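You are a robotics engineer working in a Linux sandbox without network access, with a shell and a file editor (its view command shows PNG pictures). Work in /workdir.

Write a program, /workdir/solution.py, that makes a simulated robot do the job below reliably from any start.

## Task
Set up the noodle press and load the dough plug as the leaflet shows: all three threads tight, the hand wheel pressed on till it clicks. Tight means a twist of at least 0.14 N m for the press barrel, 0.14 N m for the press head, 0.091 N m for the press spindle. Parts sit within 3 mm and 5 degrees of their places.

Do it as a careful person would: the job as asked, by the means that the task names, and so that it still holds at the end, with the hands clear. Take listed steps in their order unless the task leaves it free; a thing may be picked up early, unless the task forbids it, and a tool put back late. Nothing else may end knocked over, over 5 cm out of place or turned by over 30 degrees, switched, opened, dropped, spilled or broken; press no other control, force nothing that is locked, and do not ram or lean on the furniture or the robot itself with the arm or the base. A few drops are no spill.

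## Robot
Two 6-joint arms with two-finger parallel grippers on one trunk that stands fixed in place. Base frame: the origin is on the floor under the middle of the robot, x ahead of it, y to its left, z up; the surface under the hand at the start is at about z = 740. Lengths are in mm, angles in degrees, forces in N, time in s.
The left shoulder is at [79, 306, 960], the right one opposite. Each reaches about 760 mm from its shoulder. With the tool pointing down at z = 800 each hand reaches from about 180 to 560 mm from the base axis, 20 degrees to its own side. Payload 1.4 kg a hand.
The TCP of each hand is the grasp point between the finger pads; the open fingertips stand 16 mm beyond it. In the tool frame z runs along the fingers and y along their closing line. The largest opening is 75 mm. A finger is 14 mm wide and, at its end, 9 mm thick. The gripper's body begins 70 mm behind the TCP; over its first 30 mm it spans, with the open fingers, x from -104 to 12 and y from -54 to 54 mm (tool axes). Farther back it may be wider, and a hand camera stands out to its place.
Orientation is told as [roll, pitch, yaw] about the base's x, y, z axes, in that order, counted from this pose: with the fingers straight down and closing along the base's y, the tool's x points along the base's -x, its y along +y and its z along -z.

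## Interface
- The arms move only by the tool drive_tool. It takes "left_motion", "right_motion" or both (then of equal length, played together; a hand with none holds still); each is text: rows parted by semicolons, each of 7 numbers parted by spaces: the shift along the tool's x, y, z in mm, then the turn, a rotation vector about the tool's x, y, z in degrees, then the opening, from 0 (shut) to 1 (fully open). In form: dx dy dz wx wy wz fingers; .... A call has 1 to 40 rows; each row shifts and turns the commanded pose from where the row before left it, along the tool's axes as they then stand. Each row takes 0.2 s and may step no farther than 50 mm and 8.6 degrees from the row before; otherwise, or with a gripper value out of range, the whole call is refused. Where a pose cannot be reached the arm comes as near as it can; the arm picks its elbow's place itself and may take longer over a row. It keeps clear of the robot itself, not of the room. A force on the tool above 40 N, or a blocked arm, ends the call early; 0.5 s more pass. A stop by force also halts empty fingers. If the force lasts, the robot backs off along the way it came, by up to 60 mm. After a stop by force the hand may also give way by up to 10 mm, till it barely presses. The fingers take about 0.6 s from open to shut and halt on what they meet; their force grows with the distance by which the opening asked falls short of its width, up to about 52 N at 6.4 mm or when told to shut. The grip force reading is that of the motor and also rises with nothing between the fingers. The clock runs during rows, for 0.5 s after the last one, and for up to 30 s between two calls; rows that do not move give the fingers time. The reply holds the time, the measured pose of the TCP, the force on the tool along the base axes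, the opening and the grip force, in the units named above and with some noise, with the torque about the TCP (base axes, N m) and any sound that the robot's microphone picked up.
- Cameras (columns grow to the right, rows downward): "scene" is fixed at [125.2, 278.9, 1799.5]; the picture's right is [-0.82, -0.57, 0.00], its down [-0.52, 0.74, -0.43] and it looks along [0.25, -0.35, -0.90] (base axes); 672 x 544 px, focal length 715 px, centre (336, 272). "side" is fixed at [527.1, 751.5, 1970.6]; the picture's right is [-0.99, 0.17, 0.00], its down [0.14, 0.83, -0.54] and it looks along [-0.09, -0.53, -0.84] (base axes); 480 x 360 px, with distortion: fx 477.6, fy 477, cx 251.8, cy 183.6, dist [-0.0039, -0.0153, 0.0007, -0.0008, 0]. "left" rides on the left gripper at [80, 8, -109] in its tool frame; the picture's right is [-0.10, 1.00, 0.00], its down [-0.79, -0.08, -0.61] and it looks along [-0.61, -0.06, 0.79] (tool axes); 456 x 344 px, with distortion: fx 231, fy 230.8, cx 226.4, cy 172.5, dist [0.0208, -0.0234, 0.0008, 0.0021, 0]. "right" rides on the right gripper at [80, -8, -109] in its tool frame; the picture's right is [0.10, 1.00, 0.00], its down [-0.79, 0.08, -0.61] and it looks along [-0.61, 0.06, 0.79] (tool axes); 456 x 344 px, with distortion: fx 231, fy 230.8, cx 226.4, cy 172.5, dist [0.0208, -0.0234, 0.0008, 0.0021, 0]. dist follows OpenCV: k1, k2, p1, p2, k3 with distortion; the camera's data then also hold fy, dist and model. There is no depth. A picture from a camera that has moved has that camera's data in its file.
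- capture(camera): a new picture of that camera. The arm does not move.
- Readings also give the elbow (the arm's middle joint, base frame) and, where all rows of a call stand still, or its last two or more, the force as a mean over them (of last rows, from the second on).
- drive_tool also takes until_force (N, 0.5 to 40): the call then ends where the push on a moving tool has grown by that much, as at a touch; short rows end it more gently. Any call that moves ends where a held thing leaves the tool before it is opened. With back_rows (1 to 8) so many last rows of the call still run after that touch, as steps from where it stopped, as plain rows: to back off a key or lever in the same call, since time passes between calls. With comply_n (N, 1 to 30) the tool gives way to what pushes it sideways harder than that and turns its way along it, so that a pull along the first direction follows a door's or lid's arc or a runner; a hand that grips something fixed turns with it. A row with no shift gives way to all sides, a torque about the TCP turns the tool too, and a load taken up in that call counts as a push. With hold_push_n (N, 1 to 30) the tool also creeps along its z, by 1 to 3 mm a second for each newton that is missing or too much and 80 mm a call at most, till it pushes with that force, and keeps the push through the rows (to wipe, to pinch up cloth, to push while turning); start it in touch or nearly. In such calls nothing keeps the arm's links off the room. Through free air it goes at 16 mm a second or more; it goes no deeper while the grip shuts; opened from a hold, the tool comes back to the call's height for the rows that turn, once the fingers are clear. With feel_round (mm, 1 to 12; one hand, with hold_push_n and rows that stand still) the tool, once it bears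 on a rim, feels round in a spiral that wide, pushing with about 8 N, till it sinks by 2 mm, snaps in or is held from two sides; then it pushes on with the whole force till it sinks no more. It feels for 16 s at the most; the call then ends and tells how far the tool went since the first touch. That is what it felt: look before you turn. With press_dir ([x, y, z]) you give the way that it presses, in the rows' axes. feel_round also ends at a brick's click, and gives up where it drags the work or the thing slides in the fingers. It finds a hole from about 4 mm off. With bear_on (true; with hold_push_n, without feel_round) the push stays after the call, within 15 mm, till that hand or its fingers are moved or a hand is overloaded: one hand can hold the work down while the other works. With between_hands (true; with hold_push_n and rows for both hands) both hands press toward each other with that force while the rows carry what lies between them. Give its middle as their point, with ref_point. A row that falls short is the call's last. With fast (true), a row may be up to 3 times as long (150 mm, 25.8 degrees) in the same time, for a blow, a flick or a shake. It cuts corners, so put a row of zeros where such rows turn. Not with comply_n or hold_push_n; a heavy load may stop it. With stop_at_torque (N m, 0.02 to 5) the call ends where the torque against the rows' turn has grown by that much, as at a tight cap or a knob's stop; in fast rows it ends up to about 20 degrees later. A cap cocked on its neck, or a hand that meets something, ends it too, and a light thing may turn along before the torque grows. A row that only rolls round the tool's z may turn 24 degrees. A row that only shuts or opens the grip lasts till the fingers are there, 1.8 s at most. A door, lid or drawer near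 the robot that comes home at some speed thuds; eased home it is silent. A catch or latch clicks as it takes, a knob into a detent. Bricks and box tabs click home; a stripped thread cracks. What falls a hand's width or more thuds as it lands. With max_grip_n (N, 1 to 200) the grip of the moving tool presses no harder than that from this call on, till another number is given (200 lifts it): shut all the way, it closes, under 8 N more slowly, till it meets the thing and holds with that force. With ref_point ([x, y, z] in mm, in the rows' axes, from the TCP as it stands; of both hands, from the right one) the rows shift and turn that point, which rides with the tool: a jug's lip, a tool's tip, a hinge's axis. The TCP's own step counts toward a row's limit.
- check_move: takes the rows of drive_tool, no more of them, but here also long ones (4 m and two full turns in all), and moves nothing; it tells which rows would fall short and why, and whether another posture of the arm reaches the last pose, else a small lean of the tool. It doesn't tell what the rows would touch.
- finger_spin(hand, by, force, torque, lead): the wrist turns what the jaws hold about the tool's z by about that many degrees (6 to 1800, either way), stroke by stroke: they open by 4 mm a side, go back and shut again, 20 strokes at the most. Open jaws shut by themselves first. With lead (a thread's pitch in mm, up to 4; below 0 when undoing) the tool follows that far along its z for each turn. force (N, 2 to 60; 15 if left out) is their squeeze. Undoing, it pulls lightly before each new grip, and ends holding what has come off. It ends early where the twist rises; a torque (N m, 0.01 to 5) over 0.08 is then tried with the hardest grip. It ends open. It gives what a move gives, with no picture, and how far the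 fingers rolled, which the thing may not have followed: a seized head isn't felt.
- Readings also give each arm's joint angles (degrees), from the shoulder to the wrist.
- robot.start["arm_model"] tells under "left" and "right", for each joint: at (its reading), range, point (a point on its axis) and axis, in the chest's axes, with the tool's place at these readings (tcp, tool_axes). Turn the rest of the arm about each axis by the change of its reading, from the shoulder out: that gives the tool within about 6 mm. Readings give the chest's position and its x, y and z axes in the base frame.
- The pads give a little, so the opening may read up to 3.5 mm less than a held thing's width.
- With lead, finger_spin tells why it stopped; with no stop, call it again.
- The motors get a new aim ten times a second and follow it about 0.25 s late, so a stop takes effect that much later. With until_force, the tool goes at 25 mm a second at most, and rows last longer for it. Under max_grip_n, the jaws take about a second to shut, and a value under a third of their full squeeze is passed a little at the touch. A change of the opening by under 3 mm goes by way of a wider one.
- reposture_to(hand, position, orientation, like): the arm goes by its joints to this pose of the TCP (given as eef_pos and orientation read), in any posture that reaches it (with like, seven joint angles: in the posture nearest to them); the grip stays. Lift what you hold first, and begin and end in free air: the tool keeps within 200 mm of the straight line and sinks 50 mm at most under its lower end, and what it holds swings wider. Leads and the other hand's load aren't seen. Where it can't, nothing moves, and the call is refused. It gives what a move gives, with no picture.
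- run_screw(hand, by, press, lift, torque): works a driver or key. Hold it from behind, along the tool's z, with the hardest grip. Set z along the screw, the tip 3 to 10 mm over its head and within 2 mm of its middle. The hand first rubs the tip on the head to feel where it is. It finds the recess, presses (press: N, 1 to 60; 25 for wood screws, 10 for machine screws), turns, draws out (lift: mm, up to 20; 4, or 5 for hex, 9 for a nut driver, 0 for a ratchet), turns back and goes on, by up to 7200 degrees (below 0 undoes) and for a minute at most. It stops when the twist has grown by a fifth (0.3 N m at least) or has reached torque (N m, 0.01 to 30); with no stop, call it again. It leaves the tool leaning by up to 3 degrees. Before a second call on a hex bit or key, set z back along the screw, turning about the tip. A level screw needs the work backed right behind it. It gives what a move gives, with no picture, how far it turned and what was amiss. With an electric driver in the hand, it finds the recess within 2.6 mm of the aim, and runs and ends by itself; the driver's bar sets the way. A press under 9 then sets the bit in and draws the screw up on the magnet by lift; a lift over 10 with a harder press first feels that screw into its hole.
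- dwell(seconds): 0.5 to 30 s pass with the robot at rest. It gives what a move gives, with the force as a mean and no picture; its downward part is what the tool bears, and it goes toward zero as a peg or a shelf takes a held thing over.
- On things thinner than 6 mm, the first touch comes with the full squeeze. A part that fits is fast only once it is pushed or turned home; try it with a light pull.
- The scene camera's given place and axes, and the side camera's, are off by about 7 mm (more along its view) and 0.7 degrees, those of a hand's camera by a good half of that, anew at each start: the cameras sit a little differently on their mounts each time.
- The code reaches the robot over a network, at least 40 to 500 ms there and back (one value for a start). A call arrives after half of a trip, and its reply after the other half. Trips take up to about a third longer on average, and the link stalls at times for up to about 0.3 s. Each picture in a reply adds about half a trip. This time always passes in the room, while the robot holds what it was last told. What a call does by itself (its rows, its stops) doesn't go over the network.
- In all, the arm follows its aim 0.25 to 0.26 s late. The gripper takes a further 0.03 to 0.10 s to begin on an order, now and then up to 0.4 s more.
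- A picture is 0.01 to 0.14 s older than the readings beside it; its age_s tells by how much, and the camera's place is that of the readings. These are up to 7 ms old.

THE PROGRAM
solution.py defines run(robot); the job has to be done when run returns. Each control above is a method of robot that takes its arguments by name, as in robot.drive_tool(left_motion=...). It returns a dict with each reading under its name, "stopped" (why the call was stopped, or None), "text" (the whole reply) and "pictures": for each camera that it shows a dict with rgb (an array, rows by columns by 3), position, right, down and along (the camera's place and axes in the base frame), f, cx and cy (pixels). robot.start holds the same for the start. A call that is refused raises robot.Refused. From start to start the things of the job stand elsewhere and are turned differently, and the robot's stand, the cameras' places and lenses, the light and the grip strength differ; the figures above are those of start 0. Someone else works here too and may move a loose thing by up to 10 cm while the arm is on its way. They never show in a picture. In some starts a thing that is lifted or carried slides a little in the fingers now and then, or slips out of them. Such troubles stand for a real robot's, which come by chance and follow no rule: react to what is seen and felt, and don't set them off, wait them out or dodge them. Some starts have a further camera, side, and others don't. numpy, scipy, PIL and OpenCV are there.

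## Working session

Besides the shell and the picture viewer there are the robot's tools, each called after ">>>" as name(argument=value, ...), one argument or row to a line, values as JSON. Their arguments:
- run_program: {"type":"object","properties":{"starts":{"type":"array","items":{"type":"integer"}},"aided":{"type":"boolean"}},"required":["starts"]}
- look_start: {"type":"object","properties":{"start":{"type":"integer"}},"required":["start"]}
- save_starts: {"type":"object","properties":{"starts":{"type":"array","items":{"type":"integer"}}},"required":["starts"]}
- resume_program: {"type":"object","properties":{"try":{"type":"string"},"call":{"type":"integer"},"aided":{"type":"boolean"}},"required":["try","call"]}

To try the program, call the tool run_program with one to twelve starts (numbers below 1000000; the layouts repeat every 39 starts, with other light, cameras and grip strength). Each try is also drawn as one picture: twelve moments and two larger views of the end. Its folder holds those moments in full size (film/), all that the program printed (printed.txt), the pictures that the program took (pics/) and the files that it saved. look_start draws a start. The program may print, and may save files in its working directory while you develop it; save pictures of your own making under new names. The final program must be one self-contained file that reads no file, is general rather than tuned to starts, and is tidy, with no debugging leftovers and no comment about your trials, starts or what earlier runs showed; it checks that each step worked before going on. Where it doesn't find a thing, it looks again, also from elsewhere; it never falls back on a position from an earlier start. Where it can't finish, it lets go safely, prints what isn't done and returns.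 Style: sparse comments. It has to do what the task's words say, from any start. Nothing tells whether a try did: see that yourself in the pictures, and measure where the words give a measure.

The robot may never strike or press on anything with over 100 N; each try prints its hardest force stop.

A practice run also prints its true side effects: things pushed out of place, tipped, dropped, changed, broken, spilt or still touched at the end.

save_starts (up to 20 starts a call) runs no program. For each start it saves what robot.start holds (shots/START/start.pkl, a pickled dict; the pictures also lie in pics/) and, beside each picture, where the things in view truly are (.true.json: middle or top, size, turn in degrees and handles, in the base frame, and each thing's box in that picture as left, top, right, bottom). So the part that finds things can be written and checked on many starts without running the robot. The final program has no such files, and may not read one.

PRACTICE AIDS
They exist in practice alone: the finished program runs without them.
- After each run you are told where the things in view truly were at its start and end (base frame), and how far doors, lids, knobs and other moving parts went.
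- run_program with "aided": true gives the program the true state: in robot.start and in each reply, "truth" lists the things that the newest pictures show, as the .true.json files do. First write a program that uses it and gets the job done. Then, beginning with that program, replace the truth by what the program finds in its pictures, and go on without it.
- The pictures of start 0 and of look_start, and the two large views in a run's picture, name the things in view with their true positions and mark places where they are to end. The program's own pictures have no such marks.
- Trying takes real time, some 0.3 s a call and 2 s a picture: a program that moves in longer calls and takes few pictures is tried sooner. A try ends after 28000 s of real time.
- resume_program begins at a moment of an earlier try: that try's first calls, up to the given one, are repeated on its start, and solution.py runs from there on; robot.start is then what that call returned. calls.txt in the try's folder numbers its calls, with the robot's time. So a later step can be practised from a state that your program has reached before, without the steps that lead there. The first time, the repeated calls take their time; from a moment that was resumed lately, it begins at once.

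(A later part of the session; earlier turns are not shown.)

>>> run_program(
  starts=[224,225,226,227,228,229,230,231,232,233,234,235],
  aided=true,
)

```text
start 224: the program ran to its end; ended at 1809 s after 675 calls; force stops 0; side effects: none; picture: runs/052_start224/film.png
truly, at the start (base frame, mm): press foot middle [399.0, 33.0, 756.0], turned -89.0 degrees; noodle dish middle [412.0, 225.0, 754.0], turned -145.0 degrees; press leg middle [554.0, 375.0, 790.0], turned -90.0 degrees; press leg middle [554.0, 325.0, 790.0], turned -90.0 degrees; press leg middle [554.0, 275.0, 790.0], turned -90.0 degrees; press cradle middle [404.0, 388.0, 748.0], turned 104.0 degrees; noodle die middle [397.0, -233.0, 749.0], turned -176.0 degrees; dough plug middle [345.0, -125.0, 760.0], turned 74.0 degrees; piston middle [577.0, 5.0, 755.0], turned 87.0 degrees; press barrel middle [542.0, 86.0, 778.0], turned 156.0 degrees; press head middle [562.0, -230.0, 757.0], turned 126.0 degrees; press spindle middle [608.0, 232.0, 767.0], turned -114.0 degrees; hand wheel middle [491.0, -133.0, 753.0], turned 103.0 degrees; chilli paste pot middle [344.0, 605.0, 753.0], turned -90.0 degrees; dough saucer middle [364.0, -330.0, 747.0], turned -90.0 degrees; pot cap middle [434.0, 605.0, 745.0], turned -90.0 degrees
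truly, at the end (base frame, mm): press foot middle [399.0, 33.0, 756.0], turned -89.0 degrees; noodle dish middle [399.0, 34.0, 768.0], turned -162.0 degrees; press leg middle [365.0, 89.0, 798.0], turned -142.0 degrees; press leg middle [368.0, -25.0, 798.0], turned -141.0 degrees; press leg middle [465.0, 34.0, 798.0], turned -121.0 degrees; press cradle middle [391.0, 47.0, 837.0], turned 31.0 degrees; dough plug middle [401.0, 33.0, 875.0], turned 17.0 degrees; piston middle [399.0, 33.0, 910.0], turned 96.0 degrees; press barrel middle [399.0, 33.0, 876.0], turned 164.0 degrees; press head middle [399.0, 33.0, 923.0], turned -159.0 degrees; press spindle middle [399.0, 33.0, 954.0], turned -93.0 degrees; hand wheel middle [399.0, 33.0, 984.0], turned 138.0 degrees; dough saucer middle [364.0, -330.0, 747.0], turned -90.0 degrees; chilli paste pot middle [344.0, 605.0, 753.0], turned -90.0 degrees; pot cap middle [434.0, 605.0, 745.0], turned -90.0 degrees; pin rack middle [553.0, 300.0, 753.0], turned -90.0 degrees
Trying again, as the right arm stopped in row 11 (right hand): the held thing left the tool; the commanded pose is now the measured one.
Trying again, as the left arm stopped in row 8 (left hand): the held thing left the tool; the commanded pose is now the measured one.
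cpu 217 calls 676

start 225: the program ran to its end; ended at 1372 s after 570 calls; force stops 0; side effects: none; picture: runs/052_start225/film.png
truly, at the start (base frame, mm): press foot middle [292.0, -49.0, 756.0], turned -91.0 degrees; noodle dish middle [312.0, 198.0, 754.0], turned -89.0 degrees; press leg middle [441.0, 347.0, 790.0], turned -86.0 degrees; press leg middle [445.0, 298.0, 790.0], turned -86.0 degrees; press leg middle [449.0, 248.0, 790.0], turned -86.0 degrees; press cradle middle [300.0, 357.0, 748.0], turned -166.0 degrees; noodle die middle [400.0, -246.0, 749.0], turned 168.0 degrees; dough plug middle [298.0, -472.0, 760.0], turned 113.0 degrees; piston middle [451.0, -101.0, 755.0], turned 56.0 degrees; press barrel middle [335.0, 89.0, 778.0], turned -96.0 degrees; press head middle [449.0, -330.0, 757.0], turned -57.0 degrees; press spindle middle [453.0, 42.0, 767.0], turned -6.0 degrees; hand wheel middle [274.0, -255.0, 753.0], turned 11.0 degrees; chilli paste pot middle [244.0, 555.0, 753.0], turned -90.0 degrees; pot cap middle [334.0, 555.0, 745.0], turned -90.0 degrees; thumb nut middle [439.0, 560.0, 748.0], turned -90.0 degrees
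truly, at the end (base frame, mm): press foot middle [292.0, -49.0, 756.0], turned -91.0 degrees; noodle dish middle [290.0, -49.0, 768.0], turned -131.0 degrees; press leg middle [259.0, 9.0, 798.0], turned -157.0 degrees; press leg middle [258.0, -105.0, 798.0], turned -134.0 degrees; press leg middle [358.0, -50.0, 798.0], turned -155.0 degrees; press cradle middle [283.0, -63.0, 837.0], turned 149.0 degrees; noodle die middle [291.0, -49.0, 846.0], turned -163.0 degrees; dough plug middle [290.0, -48.0, 875.0], turned 161.0 degrees; piston middle [291.0, -49.0, 910.0], turned 72.0 degrees; press barrel middle [292.0, -49.0, 876.0], turned -96.0 degrees; press head middle [291.0, -49.0, 923.0], turned -51.0 degrees; press spindle middle [291.0, -49.0, 954.0], turned 22.0 degrees; hand wheel middle [291.0, -49.0, 984.0], turned -41.0 degrees; dough saucer middle [264.0, -380.0, 747.0], turned -90.0 degrees; chilli paste pot middle [244.0, 555.0, 753.0], turned -90.0 degrees; pot cap middle [334.0, 555.0, 745.0], turned -90.0 degrees
cpu 130 calls 571

start 226: the program ran to its end; ended at 2646 s after 1000 calls; force stops 0; side effects: none; picture: runs/052_start226/film.png
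truly, at the start (base frame, mm): press foot middle [403.0, -166.0, 756.0], turned -94.0 degrees; noodle dish middle [357.0, 0.0, 754.0], turned 67.0 degrees; press leg middle [563.0, 121.0, 790.0], turned -103.0 degrees; press leg middle [552.0, 72.0, 790.0], turned -103.0 degrees; press leg middle [541.0, 23.0, 790.0], turned -103.0 degrees; press cradle middle [400.0, 172.0, 748.0], turned 91.0 degrees; noodle die middle [540.0, -325.0, 749.0], turned -169.0 degrees; dough plug middle [519.0, -609.0, 760.0], turned -58.0 degrees; piston middle [549.0, -243.0, 755.0], turned -119.0 degrees; press barrel middle [497.0, -512.0, 778.0], turned -51.0 degrees; press head middle [431.0, -400.0, 757.0], turned 51.0 degrees; press spindle middle [734.0, 124.0, 767.0], turned 84.0 degrees; hand wheel middle [600.0, -432.0, 753.0], turned 171.0 degrees; chilli paste pot middle [344.0, 405.0, 753.0], turned -90.0 degrees; pot cap middle [434.0, 405.0, 745.0], turned -90.0 degrees; steamed leaf parcel middle [339.0, 533.0, 753.0], turned -93.0 degrees
truly, at the end (base frame, mm): press foot middle [403.0, -166.0, 756.0], turned -94.0 degrees; noodle dish middle [403.0, -165.0, 768.0], turned -11.0 degrees; press leg middle [366.0, -220.0, 798.0], turned -146.0 degrees; press leg middle [375.0, -106.0, 799.0], turned -146.0 degrees; press leg middle [469.0, -170.0, 798.0], turned -137.0 degrees; press cradle middle [396.0, -151.0, 837.0], turned 25.0 degrees; noodle die middle [403.0, -165.0, 846.0], turned -143.0 degrees; dough plug middle [400.0, -166.0, 875.0], turned -21.0 degrees; piston middle [404.0, -166.0, 910.0], turned -103.0 degrees; press barrel middle [403.0, -165.0, 876.0], turned 4.0 degrees; press head middle [403.0, -165.0, 923.0], turned 108.0 degrees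; press spindle middle [734.0, 124.0, 767.0], turned 84.0 degrees; hand wheel middle [600.0, -432.0, 753.0], turned 171.0 degrees; pin rack middle [538.0, 50.0, 753.0], turned -100.0 degrees; thumb nut middle [539.0, 410.0, 748.0], turned -90.0 degrees; pot cap middle [434.0, 405.0, 745.0], turned -90.0 degrees
Trying again, as the leg cannot be brought to its place.
Trying again, as the leg could not be reached.
Trying again, as the leg could not be reached.
Trying again, as the leg could not be reached.
, **k)
             ~~~^^^^^^^^^
  File "solution.py", line 1373, in search
    merit, found = self.examine(thing, near, radius, overlooked, views)
                   ~~~~~~~~~~~~^^^^^^^^^^^^^^^^^^^^^^^^^^^^^^^^^^^^^^^^
  File "solution.py", line 2214, in f
    try: r = old(*a, **k)
             ~~~^^^^^^^^^
  File "solution.py", line 1336, in examine
    views += self.views_of(arm, near, 4 - len(views))
  File "solution.py", line 1139, in views_of
    yield self.look_from(arm, q)
          ~~~~~~~~~~~~~~^^^^^^^^
  File "solution.py", line 1108, in look_from
    return arm.look()
           ~~~~~~~~^^
  File "solution.py", line 2232, in _look
    v = _look0(a); v.n = len(KEEP['robot'].log) - 1; _V[:] = [v]; return v
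  File "solution.py", line 613, in look
    view = View(self, self.link.call("capture", camera=self.name)["pictures"][self.name])
                      ~~~~~~~~~~~~~~^^^^^^^^^^^^^^^^^^^^^^^^^^^^^
  File "solution.py", line 544, in call
    reply = getattr(self.robot, name)(**arguments)
  File "solution.py", line 2177, in f
    if len(s.log) > 1000: raise RuntimeError('practice cap')
                          ^^^^^^^^^^^^^^^^^^^^^^^^^^^^^^^^^^
RuntimeError: practice cap

cpu 665 calls 1001

start 227: the program ran to its end; ended at 1405 s after 606 calls; force stops 0; side effects: none; picture: runs/052_start227/film.png
truly, at the start (base frame, mm): press foot middle [304.0, -180.0, 756.0], turned -98.0 degrees; noodle dish middle [241.0, 8.0, 754.0], turned -89.0 degrees; press leg middle [464.0, 221.0, 790.0], turned -105.0 degrees; press leg middle [451.0, 173.0, 790.0], turned -105.0 degrees; press leg middle [438.0, 124.0, 790.0], turned -105.0 degrees; press cradle middle [273.0, 167.0, 748.0], turned 91.0 degrees; noodle die middle [406.0, -520.0, 749.0], turned -163.0 degrees; dough plug middle [218.0, -321.0, 760.0], turned -158.0 degrees; piston middle [461.0, -395.0, 755.0], turned 153.0 degrees; press barrel middle [374.0, -331.0, 778.0], turned -69.0 degrees; press head middle [479.0, -142.0, 757.0], turned -165.0 degrees; press spindle middle [430.0, -48.0, 767.0], turned 97.0 degrees; hand wheel middle [465.0, -267.0, 753.0], turned 134.0 degrees; dough saucer middle [264.0, -530.0, 747.0], turned -90.0 degrees; pin rack middle [444.0, 148.0, 753.0], turned -105.0 degrees; leaflet middle [639.0, -143.0, 873.0], turned -90.0 degrees
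truly, at the end (base frame, mm): press foot middle [304.0, -180.0, 756.0], turned -98.0 degrees; noodle dish middle [303.0, -180.0, 768.0], turned -27.0 degrees; press leg middle [278.0, -119.0, 799.0], turned -159.0 degrees; press leg middle [262.0, -232.0, 799.0], turned -169.0 degrees; press leg middle [368.0, -190.0, 799.0], turned -148.0 degrees; press cradle middle [296.0, -165.0, 837.0], turned 21.0 degrees; noodle die middle [302.0, -181.0, 846.0], turned -128.0 degrees; dough plug middle [302.0, -180.0, 875.0], turned -72.0 degrees; piston middle [302.0, -181.0, 910.0], turned -174.0 degrees; press barrel middle [302.0, -180.0, 876.0], turned -29.0 degrees; press head middle [302.0, -181.0, 923.0], turned -154.0 degrees; press spindle middle [303.0, -181.0, 954.0], turned 159.0 degrees; hand wheel middle [303.0, -181.0, 984.0], turned 170.0 degrees; chilli paste pot middle [244.0, 405.0, 753.0], turned -90.0 degrees; pot cap middle [334.0, 405.0, 745.0], turned -90.0 degrees; steamed leaf parcel middle [239.0, 533.0, 753.0], turned -93.0 degrees
Trying again, as the right arm stopped in row 5 (right hand): the held thing left the tool; the commanded pose is now the measured one.
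Trying again, as the right arm stopped in row 9 (right hand): the held thing left the tool; the commanded pose is now the measured one.
cpu 238 calls 607

start 228: the program ran to its end; ended at 1287 s after 607 calls; force stops 0; side effects: none; picture: runs/052_start228/film.png
truly, at the start (base frame, mm): press foot middle [380.0, -11.0, 756.0], turned -97.0 degrees; noodle dish middle [358.0, 156.0, 754.0], turned 18.0 degrees; press leg middle [477.0, 362.0, 790.0], turned -94.0 degrees; press leg middle [473.0, 312.0, 790.0], turned -94.0 degrees; press leg middle [469.0, 262.0, 790.0], turned -94.0 degrees; press cradle middle [290.0, 378.0, 748.0], turned 66.0 degrees; noodle die middle [213.0, 142.0, 749.0], turned 47.0 degrees; dough plug middle [390.0, -307.0, 760.0], turned 17.0 degrees; piston middle [212.0, -32.0, 755.0], turned 3.0 degrees; press barrel middle [264.0, -192.0, 778.0], turned -171.0 degrees; press head middle [219.0, -108.0, 757.0], turned -92.0 degrees; press spindle middle [404.0, 359.0, 767.0], turned 93.0 degrees; hand wheel middle [518.0, -231.0, 753.0], turned -50.0 degrees; dough saucer middle [264.0, -330.0, 747.0], turned -90.0 degrees; pin rack middle [471.0, 287.0, 753.0], turned -94.0 degrees; leaflet middle [638.0, 50.0, 873.0], turned -90.0 degrees
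truly, at the end (base frame, mm): press foot middle [380.0, -11.0, 756.0], turned -97.0 degrees; noodle dish middle [379.0, -10.0, 768.0], turned 19.0 degrees; press leg middle [354.0, 50.0, 798.0], turned -145.0 degrees; press leg middle [341.0, -64.0, 798.0], turned -146.0 degrees; press leg middle [445.0, -18.0, 798.0], turned -127.0 degrees; press cradle middle [373.0, 5.0, 837.0], turned 23.0 degrees; noodle die middle [379.0, -11.0, 846.0], turned 131.0 degrees; dough plug middle [379.0, -11.0, 875.0], turned 67.0 degrees; piston middle [380.0, -11.0, 910.0], turned -81.0 degrees; press barrel middle [380.0, -10.0, 876.0], turned -177.0 degrees; press head middle [380.0, -10.0, 923.0], turned -135.0 degrees; press spindle middle [380.0, -10.0, 954.0], turned 99.0 degrees; hand wheel middle [380.0, -10.0, 984.0], turned -38.0 degrees; dough saucer middle [264.0, -330.0, 747.0], turned -90.0 degrees; chilli paste pot middle [244.0, 605.0, 753.0], turned -90.0 degrees; pot cap middle [334.0, 605.0, 745.0], turned -90.0 degrees
cpu 144 calls 608

start 229: the program ran to its end; ended at 1227 s after 546 calls; force stops 0; side effects: none; picture: runs/052_start229/film.png
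truly, at the start (base frame, mm): press foot middle [354.0, -131.0, 756.0], turned -80.0 degrees; noodle dish middle [465.0, 65.0, 754.0], turned 159.0 degrees; press leg middle [571.0, 183.0, 790.0], turned -86.0 degrees; press leg middle [575.0, 134.0, 790.0], turned -86.0 degrees; press leg middle [578.0, 84.0, 790.0], turned -86.0 degrees; press cradle middle [448.0, 231.0, 748.0], turned 91.0 degrees; noodle die middle [505.0, -369.0, 749.0], turned 45.0 degrees; dough plug middle [507.0, -455.0, 760.0], turned 125.0 degrees; piston middle [301.0, -322.0, 755.0], turned -159.0 degrees; press barrel middle [385.0, -335.0, 778.0], turned -113.0 degrees; press head middle [591.0, -403.0, 757.0], turned -68.0 degrees; press spindle middle [353.0, 87.0, 767.0], turned 81.0 degrees; hand wheel middle [585.0, -109.0, 753.0], turned -76.0 degrees; chilli paste pot middle [344.0, 455.0, 753.0], turned -90.0 degrees; pot cap middle [434.0, 455.0, 745.0], turned -90.0 degrees; steamed leaf parcel middle [339.0, 583.0, 753.0], turned -93.0 degrees
truly, at the end (base frame, mm): press foot middle [354.0, -131.0, 756.0], turned -80.0 degrees; noodle dish middle [352.0, -131.0, 768.0], turned 130.0 degrees; press leg middle [310.0, -81.0, 798.0], turned -130.0 degrees; press leg middle [419.0, -119.0, 798.0], turned -144.0 degrees; press leg middle [332.0, -194.0, 798.0], turned -152.0 degrees; press cradle middle [343.0, -119.0, 837.0], turned 40.0 degrees; noodle die middle [354.0, -131.0, 846.0], turned 86.0 degrees; dough plug middle [353.0, -133.0, 875.0], turned 143.0 degrees; piston middle [353.0, -132.0, 910.0], turned -113.0 degrees; press barrel middle [353.0, -131.0, 876.0], turned -73.0 degrees; press head middle [353.0, -131.0, 923.0], turned -1.0 degrees; press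 spindle middle [353.0, -131.0, 954.0], turned 120.0 degrees; hand wheel middle [353.0, -131.0, 984.0], turned -63.0 degrees; chilli paste pot middle [344.0, 455.0, 753.0], turned -90.0 degrees; dough saucer middle [364.0, -480.0, 747.0], turned -90.0 degrees; pot cap middle [434.0, 455.0, 745.0], turned -90.0 degrees
cpu 126 calls 547

start 230: the program ran to its end; ended at 3261 s after 1000 calls; force stops 0; side effects: none; picture: runs/052_start230/film.png
truly, at the start (base frame, mm): press foot middle [434.0, -16.0, 756.0], turned -89.0 degrees; noodle dish middle [448.0, 161.0, 754.0], turned 122.0 degrees; press leg middle [579.0, 333.0, 790.0], turned -98.0 degrees; press leg middle [572.0, 284.0, 790.0], turned -98.0 degrees; press leg middle [565.0, 234.0, 790.0], turned -98.0 degrees; press cradle middle [387.0, 330.0, 748.0], turned 6.0 degrees; noodle die middle [329.0, -243.0, 749.0], turned 78.0 degrees; dough plug middle [531.0, -498.0, 760.0], turned -116.0 degrees; piston middle [468.0, -329.0, 755.0], turned -119.0 degrees; press barrel middle [352.0, -169.0, 778.0], turned 90.0 degrees; press head middle [443.0, -183.0, 757.0], turned -102.0 degrees; press spindle middle [562.0, -97.0, 767.0], turned 32.0 degrees; hand wheel middle [538.0, -196.0, 753.0], turned -45.0 degrees; chilli paste pot middle [344.0, 555.0, 753.0], turned -90.0 degrees; dough saucer middle [364.0, -380.0, 747.0], turned -90.0 degrees; pot cap middle [434.0, 555.0, 745.0], turned -90.0 degrees
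truly, at the end (base frame, mm): press foot middle [434.0, -16.0, 756.0], turned -89.0 degrees; noodle dish middle [432.0, -15.0, 768.0], turned 84.0 degrees; press leg middle [401.0, 41.0, 799.0], turned -138.0 degrees; press leg middle [404.0, -74.0, 799.0], turned -147.0 degrees; press leg middle [517.0, -77.0, 755.0], turned 79.0 degrees; press cradle middle [429.0, -2.0, 831.0], turned 33.0 degrees; noodle die middle [433.0, -471.0, 749.0], turned 114.0 degrees; dough plug middle [531.0, -498.0, 760.0], turned -116.0 degrees; piston middle [468.0, -329.0, 755.0], turned -119.0 degrees; press barrel middle [352.0, -169.0, 778.0], turned 90.0 degrees; press head middle [443.0, -183.0, 757.0], turned -102.0 degrees; press spindle middle [562.0, -97.0, 767.0], turned 32.0 degrees; hand wheel middle [538.0, -196.0, 753.0], turned -45.0 degrees; dough saucer middle [364.0, -380.0, 747.0], turned -90.0 degrees; chilli paste pot middle [344.0, 555.0, 753.0], turned -90.0 degrees; pot cap middle [434.0, 555.0, 745.0], turned -90.0 degrees
Trying again, as the cradle is not where it was.
Trying again, as the cradle was not found.
Trying again, as the cradle was not found.
Trying again, as the cradle was not found.
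Trying again, as the cradle was not found.
le "solution.py", line 1106, in look_from
    self.take(arm)
    ~~~~~~~~~^^^^^
  File "solution.py", line 1103, in take
    self.scene.park(other)
    ~~~~~~~~~~~~~~~^^^^^^^
  File "solution.py", line 947, in park
    self.travel(arm, goal)
    ~~~~~~~~~~~^^^^^^^^^^^
  File "solution.py", line 939, in travel
    arm.follow([row for a, b in zip(stops, stops[1:])
    ~~~~~~~~~~^^^^^^^^^^^^^^^^^^^^^^^^^^^^^^^^^^^^^^^
                for row in arm.paced(np.linspace(a, b, 9), 25 if arm.load else 40)] + [goal] * 3, opening)
                ^^^^^^^^^^^^^^^^^^^^^^^^^^^^^^^^^^^^^^^^^^^^^^^^^^^^^^^^^^^^^^^^^^^^^^^^^^^^^^^^^^^^^^^^^^
  File "solution.py", line 697, in follow
    stopped = self.play(rows, opening)
  File "solution.py", line 2275, in _play
    r = _old_play(a, rows, opening, **k)
  File "solution.py", line 665, in play
    reply = self.link.call("drive_tool", **{f"{self.name}_motion": text}, **options)
  File "solution.py", line 544, in call
    reply = getattr(self.robot, name)(**arguments)
  File "solution.py", line 2177, in f
    if len(s.log) > 1000: raise RuntimeError('practice cap')
                          ^^^^^^^^^^^^^^^^^^^^^^^^^^^^^^^^^^
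RuntimeError: practice cap

cpu 1023 calls 1001

start 231: the program ran to its end; ended at 1242 s after 560 calls; force stops 0; side effects: none; picture: runs/052_start231/film.png
truly, at the start (base frame, mm): press foot middle [296.0, -84.0, 756.0], turned -86.0 degrees; noodle dish middle [310.0, 92.0, 754.0], turned -165.0 degrees; press leg middle [461.0, 300.0, 790.0], turned -94.0 degrees; press leg middle [458.0, 250.0, 790.0], turned -94.0 degrees; press leg middle [454.0, 200.0, 790.0], turned -94.0 degrees; press cradle middle [268.0, 275.0, 748.0], turned 68.0 degrees; noodle die middle [488.0, -104.0, 749.0], turned -34.0 degrees; dough plug middle [360.0, -355.0, 760.0], turned -68.0 degrees; piston middle [263.0, -238.0, 755.0], turned -106.0 degrees; press barrel middle [454.0, -228.0, 778.0], turned 9.0 degrees; press head middle [356.0, -238.0, 757.0], turned -29.0 degrees; press spindle middle [478.0, 4.0, 767.0], turned -104.0 degrees; hand wheel middle [252.0, -319.0, 753.0], turned -147.0 degrees; chilli paste pot middle [244.0, 505.0, 753.0], turned -90.0 degrees; pot cap middle [334.0, 505.0, 745.0], turned -90.0 degrees; dough saucer middle [264.0, -430.0, 747.0], turned -90.0 degrees
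truly, at the end (base frame, mm): press foot middle [296.0, -84.0, 756.0], turned -86.0 degrees; noodle dish middle [296.0, -84.0, 768.0], turned -157.0 degrees; press leg middle [259.0, -29.0, 798.0], turned -153.0 degrees; press leg middle [361.0, -81.0, 799.0], turned -155.0 degrees; press leg middle [265.0, -143.0, 799.0], turned -157.0 degrees; press cradle middle [286.0, -71.0, 837.0], turned 32.0 degrees; noodle die middle [295.0, -85.0, 846.0], turned -12.0 degrees; dough plug middle [296.0, -84.0, 875.0], turned -11.0 degrees; piston middle [295.0, -84.0, 910.0], turned -17.0 degrees; press barrel middle [295.0, -85.0, 876.0], turned 31.0 degrees; press head middle [295.0, -85.0, 923.0], turned 8.0 degrees; press spindle middle [295.0, -85.0, 954.0], turned -19.0 degrees; hand wheel middle [295.0, -85.0, 984.0], turned -173.0 degrees; dough saucer middle [264.0, -430.0, 747.0], turned -90.0 degrees; chilli paste pot middle [244.0, 505.0, 753.0], turned -90.0 degrees; pot cap middle [334.0, 505.0, 745.0], turned -90.0 degrees
cpu 142 calls 561

start 232: the program ran to its end; ended at 1271 s after 584 calls; force stops 0; side effects: none; picture: runs/052_start232/film.png
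truly, at the start (base frame, mm): press foot middle [415.0, 49.0, 756.0], turned -87.0 degrees; noodle dish middle [361.0, 219.0, 754.0], turned -101.0 degrees; press leg middle [581.0, 387.0, 790.0], turned -98.0 degrees; press leg middle [573.0, 338.0, 790.0], turned -98.0 degrees; press leg middle [566.0, 289.0, 790.0], turned -98.0 degrees; press cradle middle [371.0, 399.0, 748.0], turned 114.0 degrees; noodle die middle [369.0, -106.0, 749.0], turned 9.0 degrees; dough plug middle [357.0, -203.0, 760.0], turned 163.0 degrees; piston middle [562.0, 58.0, 755.0], turned -120.0 degrees; press barrel middle [452.0, -113.0, 778.0], turned 86.0 degrees; press head middle [484.0, -282.0, 757.0], turned -125.0 degrees; press spindle middle [613.0, 334.0, 767.0], turned 118.0 degrees; hand wheel middle [543.0, -163.0, 753.0], turned -50.0 degrees; pin rack middle [570.0, 313.0, 753.0], turned -98.0 degrees; dough saucer middle [364.0, -330.0, 747.0], turned -90.0 degrees; leaflet middle [738.0, 50.0, 873.0], turned -90.0 degrees
truly, at the end (base frame, mm): press foot middle [415.0, 49.0, 756.0], turned -87.0 degrees; noodle dish middle [415.0, 51.0, 768.0], turned -70.0 degrees; press leg middle [379.0, 104.0, 798.0], turned -141.0 degrees; press leg middle [386.0, -10.0, 798.0], turned -139.0 degrees; press leg middle [481.0, 53.0, 798.0], turned -119.0 degrees; press cradle middle [406.0, 63.0, 837.0], turned 33.0 degrees; noodle die middle [416.0, 49.0, 846.0], turned 121.0 degrees; dough plug middle [413.0, 49.0, 875.0], turned -165.0 degrees; piston middle [415.0, 49.0, 910.0], turned -129.0 degrees; press barrel middle [415.0, 49.0, 876.0], turned 113.0 degrees; press head middle [415.0, 49.0, 923.0], turned -40.0 degrees; press spindle middle [415.0, 49.0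, 954.0], turned 136.0 degrees; hand wheel middle [415.0, 49.0, 984.0], turned -43.0 degrees; dough saucer middle [364.0, -330.0, 747.0], turned -90.0 degrees; chilli paste pot middle [344.0, 605.0, 753.0], turned -90.0 degrees; pot cap middle [434.0, 605.0, 745.0], turned -90.0 degrees
cpu 131 calls 585

start 233: the program ran to its end; ended at 1354 s after 541 calls; force stops 0; side effects: none; picture: runs/052_start233/film.png
truly, at the start (base frame, mm): press foot middle [345.0, -196.0, 756.0], turned -92.0 degrees; noodle dish middle [373.0, -34.0, 754.0], turned -177.0 degrees; press leg middle [538.0, 169.0, 790.0], turned -110.0 degrees; press leg middle [521.0, 121.0, 790.0], turned -110.0 degrees; press leg middle [504.0, 74.0, 790.0], turned -110.0 degrees; press cradle middle [351.0, 145.0, 748.0], turned -172.0 degrees; noodle die middle [496.0, -292.0, 749.0], turned -87.0 degrees; dough plug middle [458.0, -605.0, 760.0], turned 115.0 degrees; piston middle [437.0, -511.0, 755.0], turned 101.0 degrees; press barrel middle [482.0, -389.0, 778.0], turned 113.0 degrees; press head middle [308.0, -408.0, 757.0], turned -80.0 degrees; press spindle middle [517.0, 3.0, 767.0], turned 161.0 degrees; hand wheel middle [499.0, -96.0, 753.0], turned 155.0 degrees; chilli paste pot middle [294.0, 405.0, 753.0], turned -90.0 degrees; pot cap middle [384.0, 405.0, 745.0], turned -90.0 degrees; steamed leaf parcel middle [289.0, 533.0, 753.0], turned -93.0 degrees
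truly, at the end (base frame, mm): press foot middle [345.0, -196.0, 756.0], turned -93.0 degrees; noodle dish middle [343.0, -197.0, 768.0], turned -142.0 degrees; press leg middle [314.0, -138.0, 798.0], turned -159.0 degrees; press leg middle [310.0, -252.0, 798.0], turned -167.0 degrees; press leg middle [411.0, -199.0, 798.0], turned -136.0 degrees; press cradle middle [336.0, -210.0, 837.0], turned 147.0 degrees; noodle die middle [345.0, -196.0, 846.0], turned -69.0 degrees; dough plug middle [344.0, -199.0, 875.0], turned 134.0 degrees; piston middle [345.0, -197.0, 910.0], turned 150.0 degrees; press barrel middle [345.0, -196.0, 876.0], turned 149.0 degrees; press head middle [345.0, -196.0, 923.0], turned -31.0 degrees; press spindle middle [345.0, -196.0, 954.0], turned -95.0 degrees; hand wheel middle [345.0, -196.0, 984.0], turned 168.0 degrees; chilli paste pot middle [294.0, 405.0, 753.0], turned -90.0 degrees; pot cap middle [384.0, 405.0, 745.0], turned -90.0 degrees; dough saucer middle [314.0, -530.0, 747.0], turned -90.0 degrees
cpu 134 calls 542

start 234: the program ran to its end; ended at 1527 s after 685 calls; force stops 0; side effects: none; picture: runs/052_start234/film.png
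truly, at the start (base frame, mm): press foot middle [457.0, -86.0, 756.0], turned -77.0 degrees; noodle dish middle [419.0, 141.0, 754.0], turned -158.0 degrees; press leg middle [581.0, 226.0, 790.0], turned -102.0 degrees; press leg middle [571.0, 177.0, 790.0], turned -102.0 degrees; press leg middle [561.0, 128.0, 790.0], turned -102.0 degrees; press cradle middle [447.0, 354.0, 748.0], turned 168.0 degrees; noodle die middle [323.0, -229.0, 749.0], turned -102.0 degrees; dough plug middle [307.0, -378.0, 760.0], turned 117.0 degrees; piston middle [310.0, -304.0, 755.0], turned 23.0 degrees; press barrel middle [395.0, -324.0, 778.0], turned 10.0 degrees; press head middle [428.0, -244.0, 757.0], turned 6.0 degrees; press spindle middle [313.0, 32.0, 767.0], turned 55.0 degrees; hand wheel middle [553.0, -372.0, 753.0], turned -79.0 degrees; chilli paste pot middle [344.0, 505.0, 753.0], turned -90.0 degrees; dough saucer middle [364.0, -430.0, 747.0], turned -90.0 degrees; pot cap middle [434.0, 505.0, 745.0], turned -90.0 degrees
truly, at the end (base frame, mm): press foot middle [457.0, -86.0, 756.0], turned -77.0 degrees; noodle dish middle [457.0, -85.0, 768.0], turned 123.0 degrees; press leg middle [438.0, -149.0, 798.0], turned -148.0 degrees; press leg middle [521.0, -71.0, 798.0], turned -132.0 degrees; press leg middle [412.0, -38.0, 799.0], turned -44.0 degrees; press cradle middle [452.0, -102.0, 837.0], turned 163.0 degrees; noodle die middle [456.0, -86.0, 846.0], turned -90.0 degrees; dough plug middle [455.0, -89.0, 875.0], turned -169.0 degrees; piston middle [456.0, -87.0, 910.0], turned 52.0 degrees; press barrel middle [457.0, -86.0, 876.0], turned -35.0 degrees; press head middle [457.0, -86.0, 923.0], turned 80.0 degrees; press spindle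 middle [457.0, -86.0, 954.0], turned 73.0 degrees; hand wheel middle [457.0, -86.0, 984.0], turned -62.0 degrees; dough saucer middle [364.0, -430.0, 747.0], turned -90.0 degrees; chilli paste pot middle [344.0, 505.0, 753.0], turned -90.0 degrees; pot cap middle [434.0, 505.0, 745.0], turned -90.0 degrees
Trying again, as the left arm stopped in row 7 (left hand): the held thing left the tool; the commanded pose is now the measured one.
Trying again, as the leg slipped out.
cpu 199 calls 686

start 235: the program ran to its end; ended at 1200 s after 579 calls; force stops 0; side effects: none; picture: runs/052_start235/film.png
truly, at the start (base frame, mm): press foot middle [336.0, 0.0, 756.0], turned -99.0 degrees; noodle dish middle [314.0, 160.0, 754.0], turned -90.0 degrees; press leg middle [537.0, 281.0, 790.0], turned -100.0 degrees; press leg middle [528.0, 232.0, 790.0], turned -100.0 degrees; press leg middle [519.0, 183.0, 790.0], turned -100.0 degrees; press cradle middle [378.0, 311.0, 748.0], turned 74.0 degrees; noodle die middle [307.0, -153.0, 749.0], turned -157.0 degrees; dough plug middle [357.0, -266.0, 760.0], turned 3.0 degrees; piston middle [289.0, -254.0, 755.0], turned -133.0 degrees; press barrel middle [497.0, 19.0, 778.0], turned 111.0 degrees; press head middle [566.0, -267.0, 757.0], turned -175.0 degrees; press spindle middle [236.0, 156.0, 767.0], turned -124.0 degrees; hand wheel middle [459.0, -199.0, 753.0], turned 160.0 degrees; pin rack middle [523.0, 208.0, 753.0], turned -100.0 degrees; dough saucer middle [314.0, -380.0, 747.0], turned -90.0 degrees; leaflet middle [692.0, 12.0, 873.0], turned -90.0 degrees
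truly, at the end (base frame, mm): press foot middle [336.0, 0.0, 756.0], turned -99.0 degrees; noodle dish middle [335.0, 0.0, 768.0], turned -169.0 degrees; press leg middle [313.0, 61.0, 798.0], turned -148.0 degrees; press leg middle [295.0, -52.0, 799.0], turned -167.0 degrees; press leg middle [402.0, -10.0, 798.0], turned -136.0 degrees; press cradle middle [330.0, 15.0, 837.0], turned 21.0 degrees; noodle die middle [336.0, 0.0, 846.0], turned -134.0 degrees; dough plug middle [336.0, 0.0, 875.0], turned 43.0 degrees; piston middle [335.0, 0.0, 910.0], turned -133.0 degrees; press barrel middle [336.0, 0.0, 876.0], turned 133.0 degrees; press head middle [336.0, 0.0, 923.0], turned -77.0 degrees; press spindle middle [336.0, 0.0, 954.0], turned -114.0 degrees; hand wheel middle [336.0, 0.0, 984.0], turned -161.0 degrees; dough saucer middle [314.0, -380.0, 747.0], turned -90.0 degrees; pin rack middle [522.0, 208.0, 753.0], turned -100.0 degrees
cpu 128 calls 580
```

```bash
cd /workdir; grep -n "========\|!!\|TROUBLE" runs/052_start230/trace.txt | cut -c1-150 | head -30; echo; grep "========\|!!\|TROUBLE" runs/052_start226/trace.txt | grep -v "transfer TR\|put TR" | cut -c1-150 | head -70
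```

```text
19:  88  212.9 fit_part ======== dish cpu47
35: 116  277.7 fit_part ======== leg cpu54
43: 129  303.8   load q0.68/83 best0.80 of 141  !! slid d [0.6 -63.7 51.5 -67.6 -0.2 0.0] [549.5 -52.2 861.6] y51 l67.2 true[497 -10 811] t0 err[52.5 
45: 131  312.5   load q0.77/63 best0.82 of 81  !! slid d [-0.3 -1.1 2.7 0.6 0.3 -0.1] [501.6 -14.9 811.2] y170 l0.5 true[494 -47 842] t66 err[7.6 32.1
47: 137  325.1   load q0.80/62 best0.83 of 81  !! slid d [0.5 0.8 2.3 0.6 -0.3 0.2] [500.8 -15.1 786.2] y171 l0.6 true[495 -46 814] t66 err[5.8 30.9 -
53: 149  351.8 fit_part ======== leg cpu62
59: 162  376.7   load q0.79/83 best0.82 of 81  !! slid d [0.2 -3.1 -3.1 0.8 0.4 0.1] [574.1 284.0 772.4] y81 l1.9 true[567 284 775] t1 err[7.1 0.0 -2.
69: 182  424.9 fit_part ======== leg cpu66
75: 194  448.4   load q0.79/81 best0.84 of 81  !! slid d [-0.4 1.1 -3.6 5.7 1.3 -0.1] [575.6 333.7 770.6] y81 l7.4 true[573 334 774] t2 err[2.6 -0.3 -
85: 212  491.3 fit_part ======== cradle cpu71
87: 214  496.7 look_for !! cradle
90: 218  504.9   close_in !! False
108: 255  605.1 search !! cradle cpu101
115: 381 1101.9   search !! False [435.7 -16.3 828.6] y122 l0.0 true[438 -16 793] t20 err[-2.3 -0.5 35.6] cpu299
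116: 381 1101.9   check !! 32 fits q0.00/0 [239.9 -117.0 -88.8 0.2 0.2 -18.1] true[438 -16 793] t20 err[-2.3 -0.5 35.6]
117: 381 1101.9 fit_part ======== die cpu299
131: 396 1138.5 look_for !! cradle
144: 406 1163.8 line_up TROUBLE the cradle is not where it was
145: 406 1163.8 put TROUBLE the cradle is not where it was
146: 406 1163.8 transfer TROUBLE the cradle is not where it was
147: 406 1163.8 recover !! die true[349 -81 977] t34 err[6.5 3.4 16.1]
148: 407 1166.7 put !! halt Step w42 [432.2 -473.9 740.0] y0 l0.0
150: 416 1187.9   load q0.85/58 best0.86 of 81  !! slid d [-0.1 -0.3 -0.4 -0.4 -0.1 -0.0] [432.2 -473.1 748.7] y30 l0.2 true[434 -472 749] t1 err[-1.8
153: 422 1201.3 look_for !! cradle
166: 430 1222.5 search !! cradle cpu309
173: 555 1685.6   search !! False [435.7 -16.3 828.6] y122 l0.0 true[438 -16 793] t20 err[-2.3 -0.5 35.6] cpu483
174: 555 1685.6 recover TROUBLE the cradle was not found
175: 555 1685.6 recover !! die true[433 -471 740] t0 err[-0.8 -2.9 0.0]
176: 555 1685.6 look_for !! cradle
189: 564 1712.2 search !! cradle cpu484

 162  303.3 fit_part ======== dish cpu62
 194  371.2 fit_part ======== leg cpu68
 232  443.9 fit_part ======== leg cpu73
 246  468.0   load q0.83/82 best0.85 of 81  !! slid d [-0.3 -5.2 -1.6 1.7 0.3 0.1] [548.2 74.7 773.8] y77 l2.9 true[547 75 774] t2 err[1.2 -0.3 -0.2]
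 249  475.9   load q0.65/81 best0.79 of 141  !! slid d [-0.3 -54.9 68.1 -77.0 0.3 0.0] [397.5 -265.1 877.4] y37 l76.2 true[365 -218 811] t1 err[32.5 -
 249  475.9 line_up TROUBLE the leg cannot be brought to its place
 249  475.9 recover !! leg true[365 -218 811] t1 err[32.5 -47.1 66.4]
 251  480.9 put !! halt Step w12 [555.2 71.4 746.0] y-103 l0.0
 253  486.5   load q0.79/56 best0.87 of 81  !! slid d [-1.3 1.6 2.6 0.3 0.2 -0.8] [552.1 67.1 806.6] y-44 l0.4 true[574 91 836] t74 err[-21.9 -23.9 -2
 258  495.7   load q0.85/63 best0.87 of 81  !! slid d [-0.6 0.1 -0.1 0.1 0.2 -0.3] [551.7 70.7 774.3] y-43 l0.2 true[574 95 803] t74 err[-22.3 -24.3 -
 270  520.6 look_for !! foot
 276  539.4 look_for !! leg
 284  555.7 search !! leg cpu81
 295  578.5   search !! True [651.1 66.3 744.6] y16 l69.7 true[607 61 739] t69 err[44.1 5.3 5.6] cpu112
 295  578.5   close_in !! False
 295  578.5 take_hold TROUBLE the leg could not be reached
 295  578.5 recover !! leg true[607 61 739] t69 err[44.1 5.3 5.6]
 295  578.5 look_for !! foot
 297  611.8 fit_part ======== leg cpu113
 336  691.3 fit_part ======== leg cpu120
 344  705.4 search !! leg cpu121
 355  727.0   search !! True [574.2 48.4 767.3] y-166 l105.8 true[609 60 739] t73 err[-34.8 -11.6 28.3] cpu146
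 355  727.0   close_in !! False
 355  727.0 take_hold TROUBLE the leg could not be reached
 355  727.0 recover !! leg true[609 60 739] t73 err[-34.8 -11.6 28.3]
 355  727.0 look_for !! foot
 360  766.9 search !! leg cpu150
 371  791.0   search !! True [654.1 68.5 743.8] y-171 l73.6 true[609 60 739] t73 err[45.1 8.5 4.8] cpu186
 371  791.0   close_in !! False
 371  791.0 take_hold TROUBLE the leg could not be reached
 371  791.0 recover !! leg true[609 60 739] t73 err[45.1 8.5 4.8]
 371  791.0 look_for !! foot
 391  860.7   load q0.46/104 best0.54 of 141 !! poor  d [0.0 0.0 0.0 0.0 0.0 0.0] [644.7 72.7 756.9] y-169 l67.6 true[602 70 756] t69 err[42.7 2.7 0.9
 391  860.7 put !! halt Pinch w17 [343.9 -33.4 745.8] y120 l73.6
 393  869.0   load q0.41/105 best0.66 of 141  !! slid d [7.8 5.5 -25.7 1.1 -6.8 -2.5] [350.2 -53.4 766.9] y93 l65.8 true[328 8 782] t72 err[22.2 -61.4
 397  877.9   load q0.36/112 best0.72 of 141  !! slid d [-11.1 3.7 -13.5 0.7 4.8 0.8] [346.7 -49.3 760.6] y83 l77.9 true[318 31 766] t80 err[28.7 -80.
 400  884.6   load q0.54/61 best0.73 of 141  !! slid d [-36.7 1.5 2.1 1.1 21.1 4.7] [341.1 -44.4 791.2] y-17 l94.6 true[315 46 765] t76 err[26.1 -90.4
 403  891.4   load q0.24/50 best0.71 of 141  !! slid d [25.0 -1.7 0.1 -1.3 -19.4 -4.3] [346.3 -25.7 733.1] y98 l55.2 true[313 50 751] t55 err[33.3 -75
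 407  899.7   load q0.79/33 best0.88 of 81  !! slid d [-15.1 -0.1 3.2 0.0 4.0 1.0] [338.6 -36.1 797.8] y64 l76.6 true[313 57 785] t71 err[25.6 -93.1 1
 422  936.9 search !! leg cpu206
 433  966.9   search !! True [337.2 12.6 745.6] y-76 l91.9 true[326 58 738] t90 err[11.2 -45.4 7.6] cpu235
 433  966.9   close_in !! False
 439 1004.9 search !! leg cpu236
 450 1035.2   search !! True [338.7 13.2 741.9] y-82 l91.4 true[326 58 738] t90 err[12.7 -44.8 3.9] cpu268
 450 1035.2   close_in !! False
 458 1081.7   close_in !! False
 472 1107.6   load q0.78/65 best0.79 of 81  !! slid d [-2.0 -0.1 6.0 0.4 -0.1 -0.3] [376.0 -108.1 817.3] y-115 l0.3 true[376 -110 814] t1 err[-0.0 1.9
 488 1138.9 fit_part ======== cradle cpu274
 521 1218.4 fit_part ======== die cpu294
 548 1268.5 fit_part ======== barrel cpu300
 607 1408.0 fit_part ======== plug cpu309
 641 1474.7 fit_part ======== piston cpu314
 666 1523.7 fit_part ======== head cpu319
 724 1662.3 search !! spindle cpu325
```

```bash
cd /workdir; ls; wc -l src/*.py; ls runs | tail -15
```

```text
build.py
dev
mont.py
pics
press.py
runs
shots
solution.py
src
start0
tmp
trace.txt
   116 src/a_geometry.py
   137 src/b_shapes.py
   221 src/c_vision.py
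   291 src/d_arm.py
   227 src/e_scene.py
   402 src/f_finding.py
   294 src/g_plan.py
   474 src/h_job.py
  2162 total
051_start47
051_start53
051_start84
052_start224
052_start225
052_start226
052_start227
052_start228
052_start229
052_start230
052_start231
052_start232
052_start233
052_start234
052_start235
```

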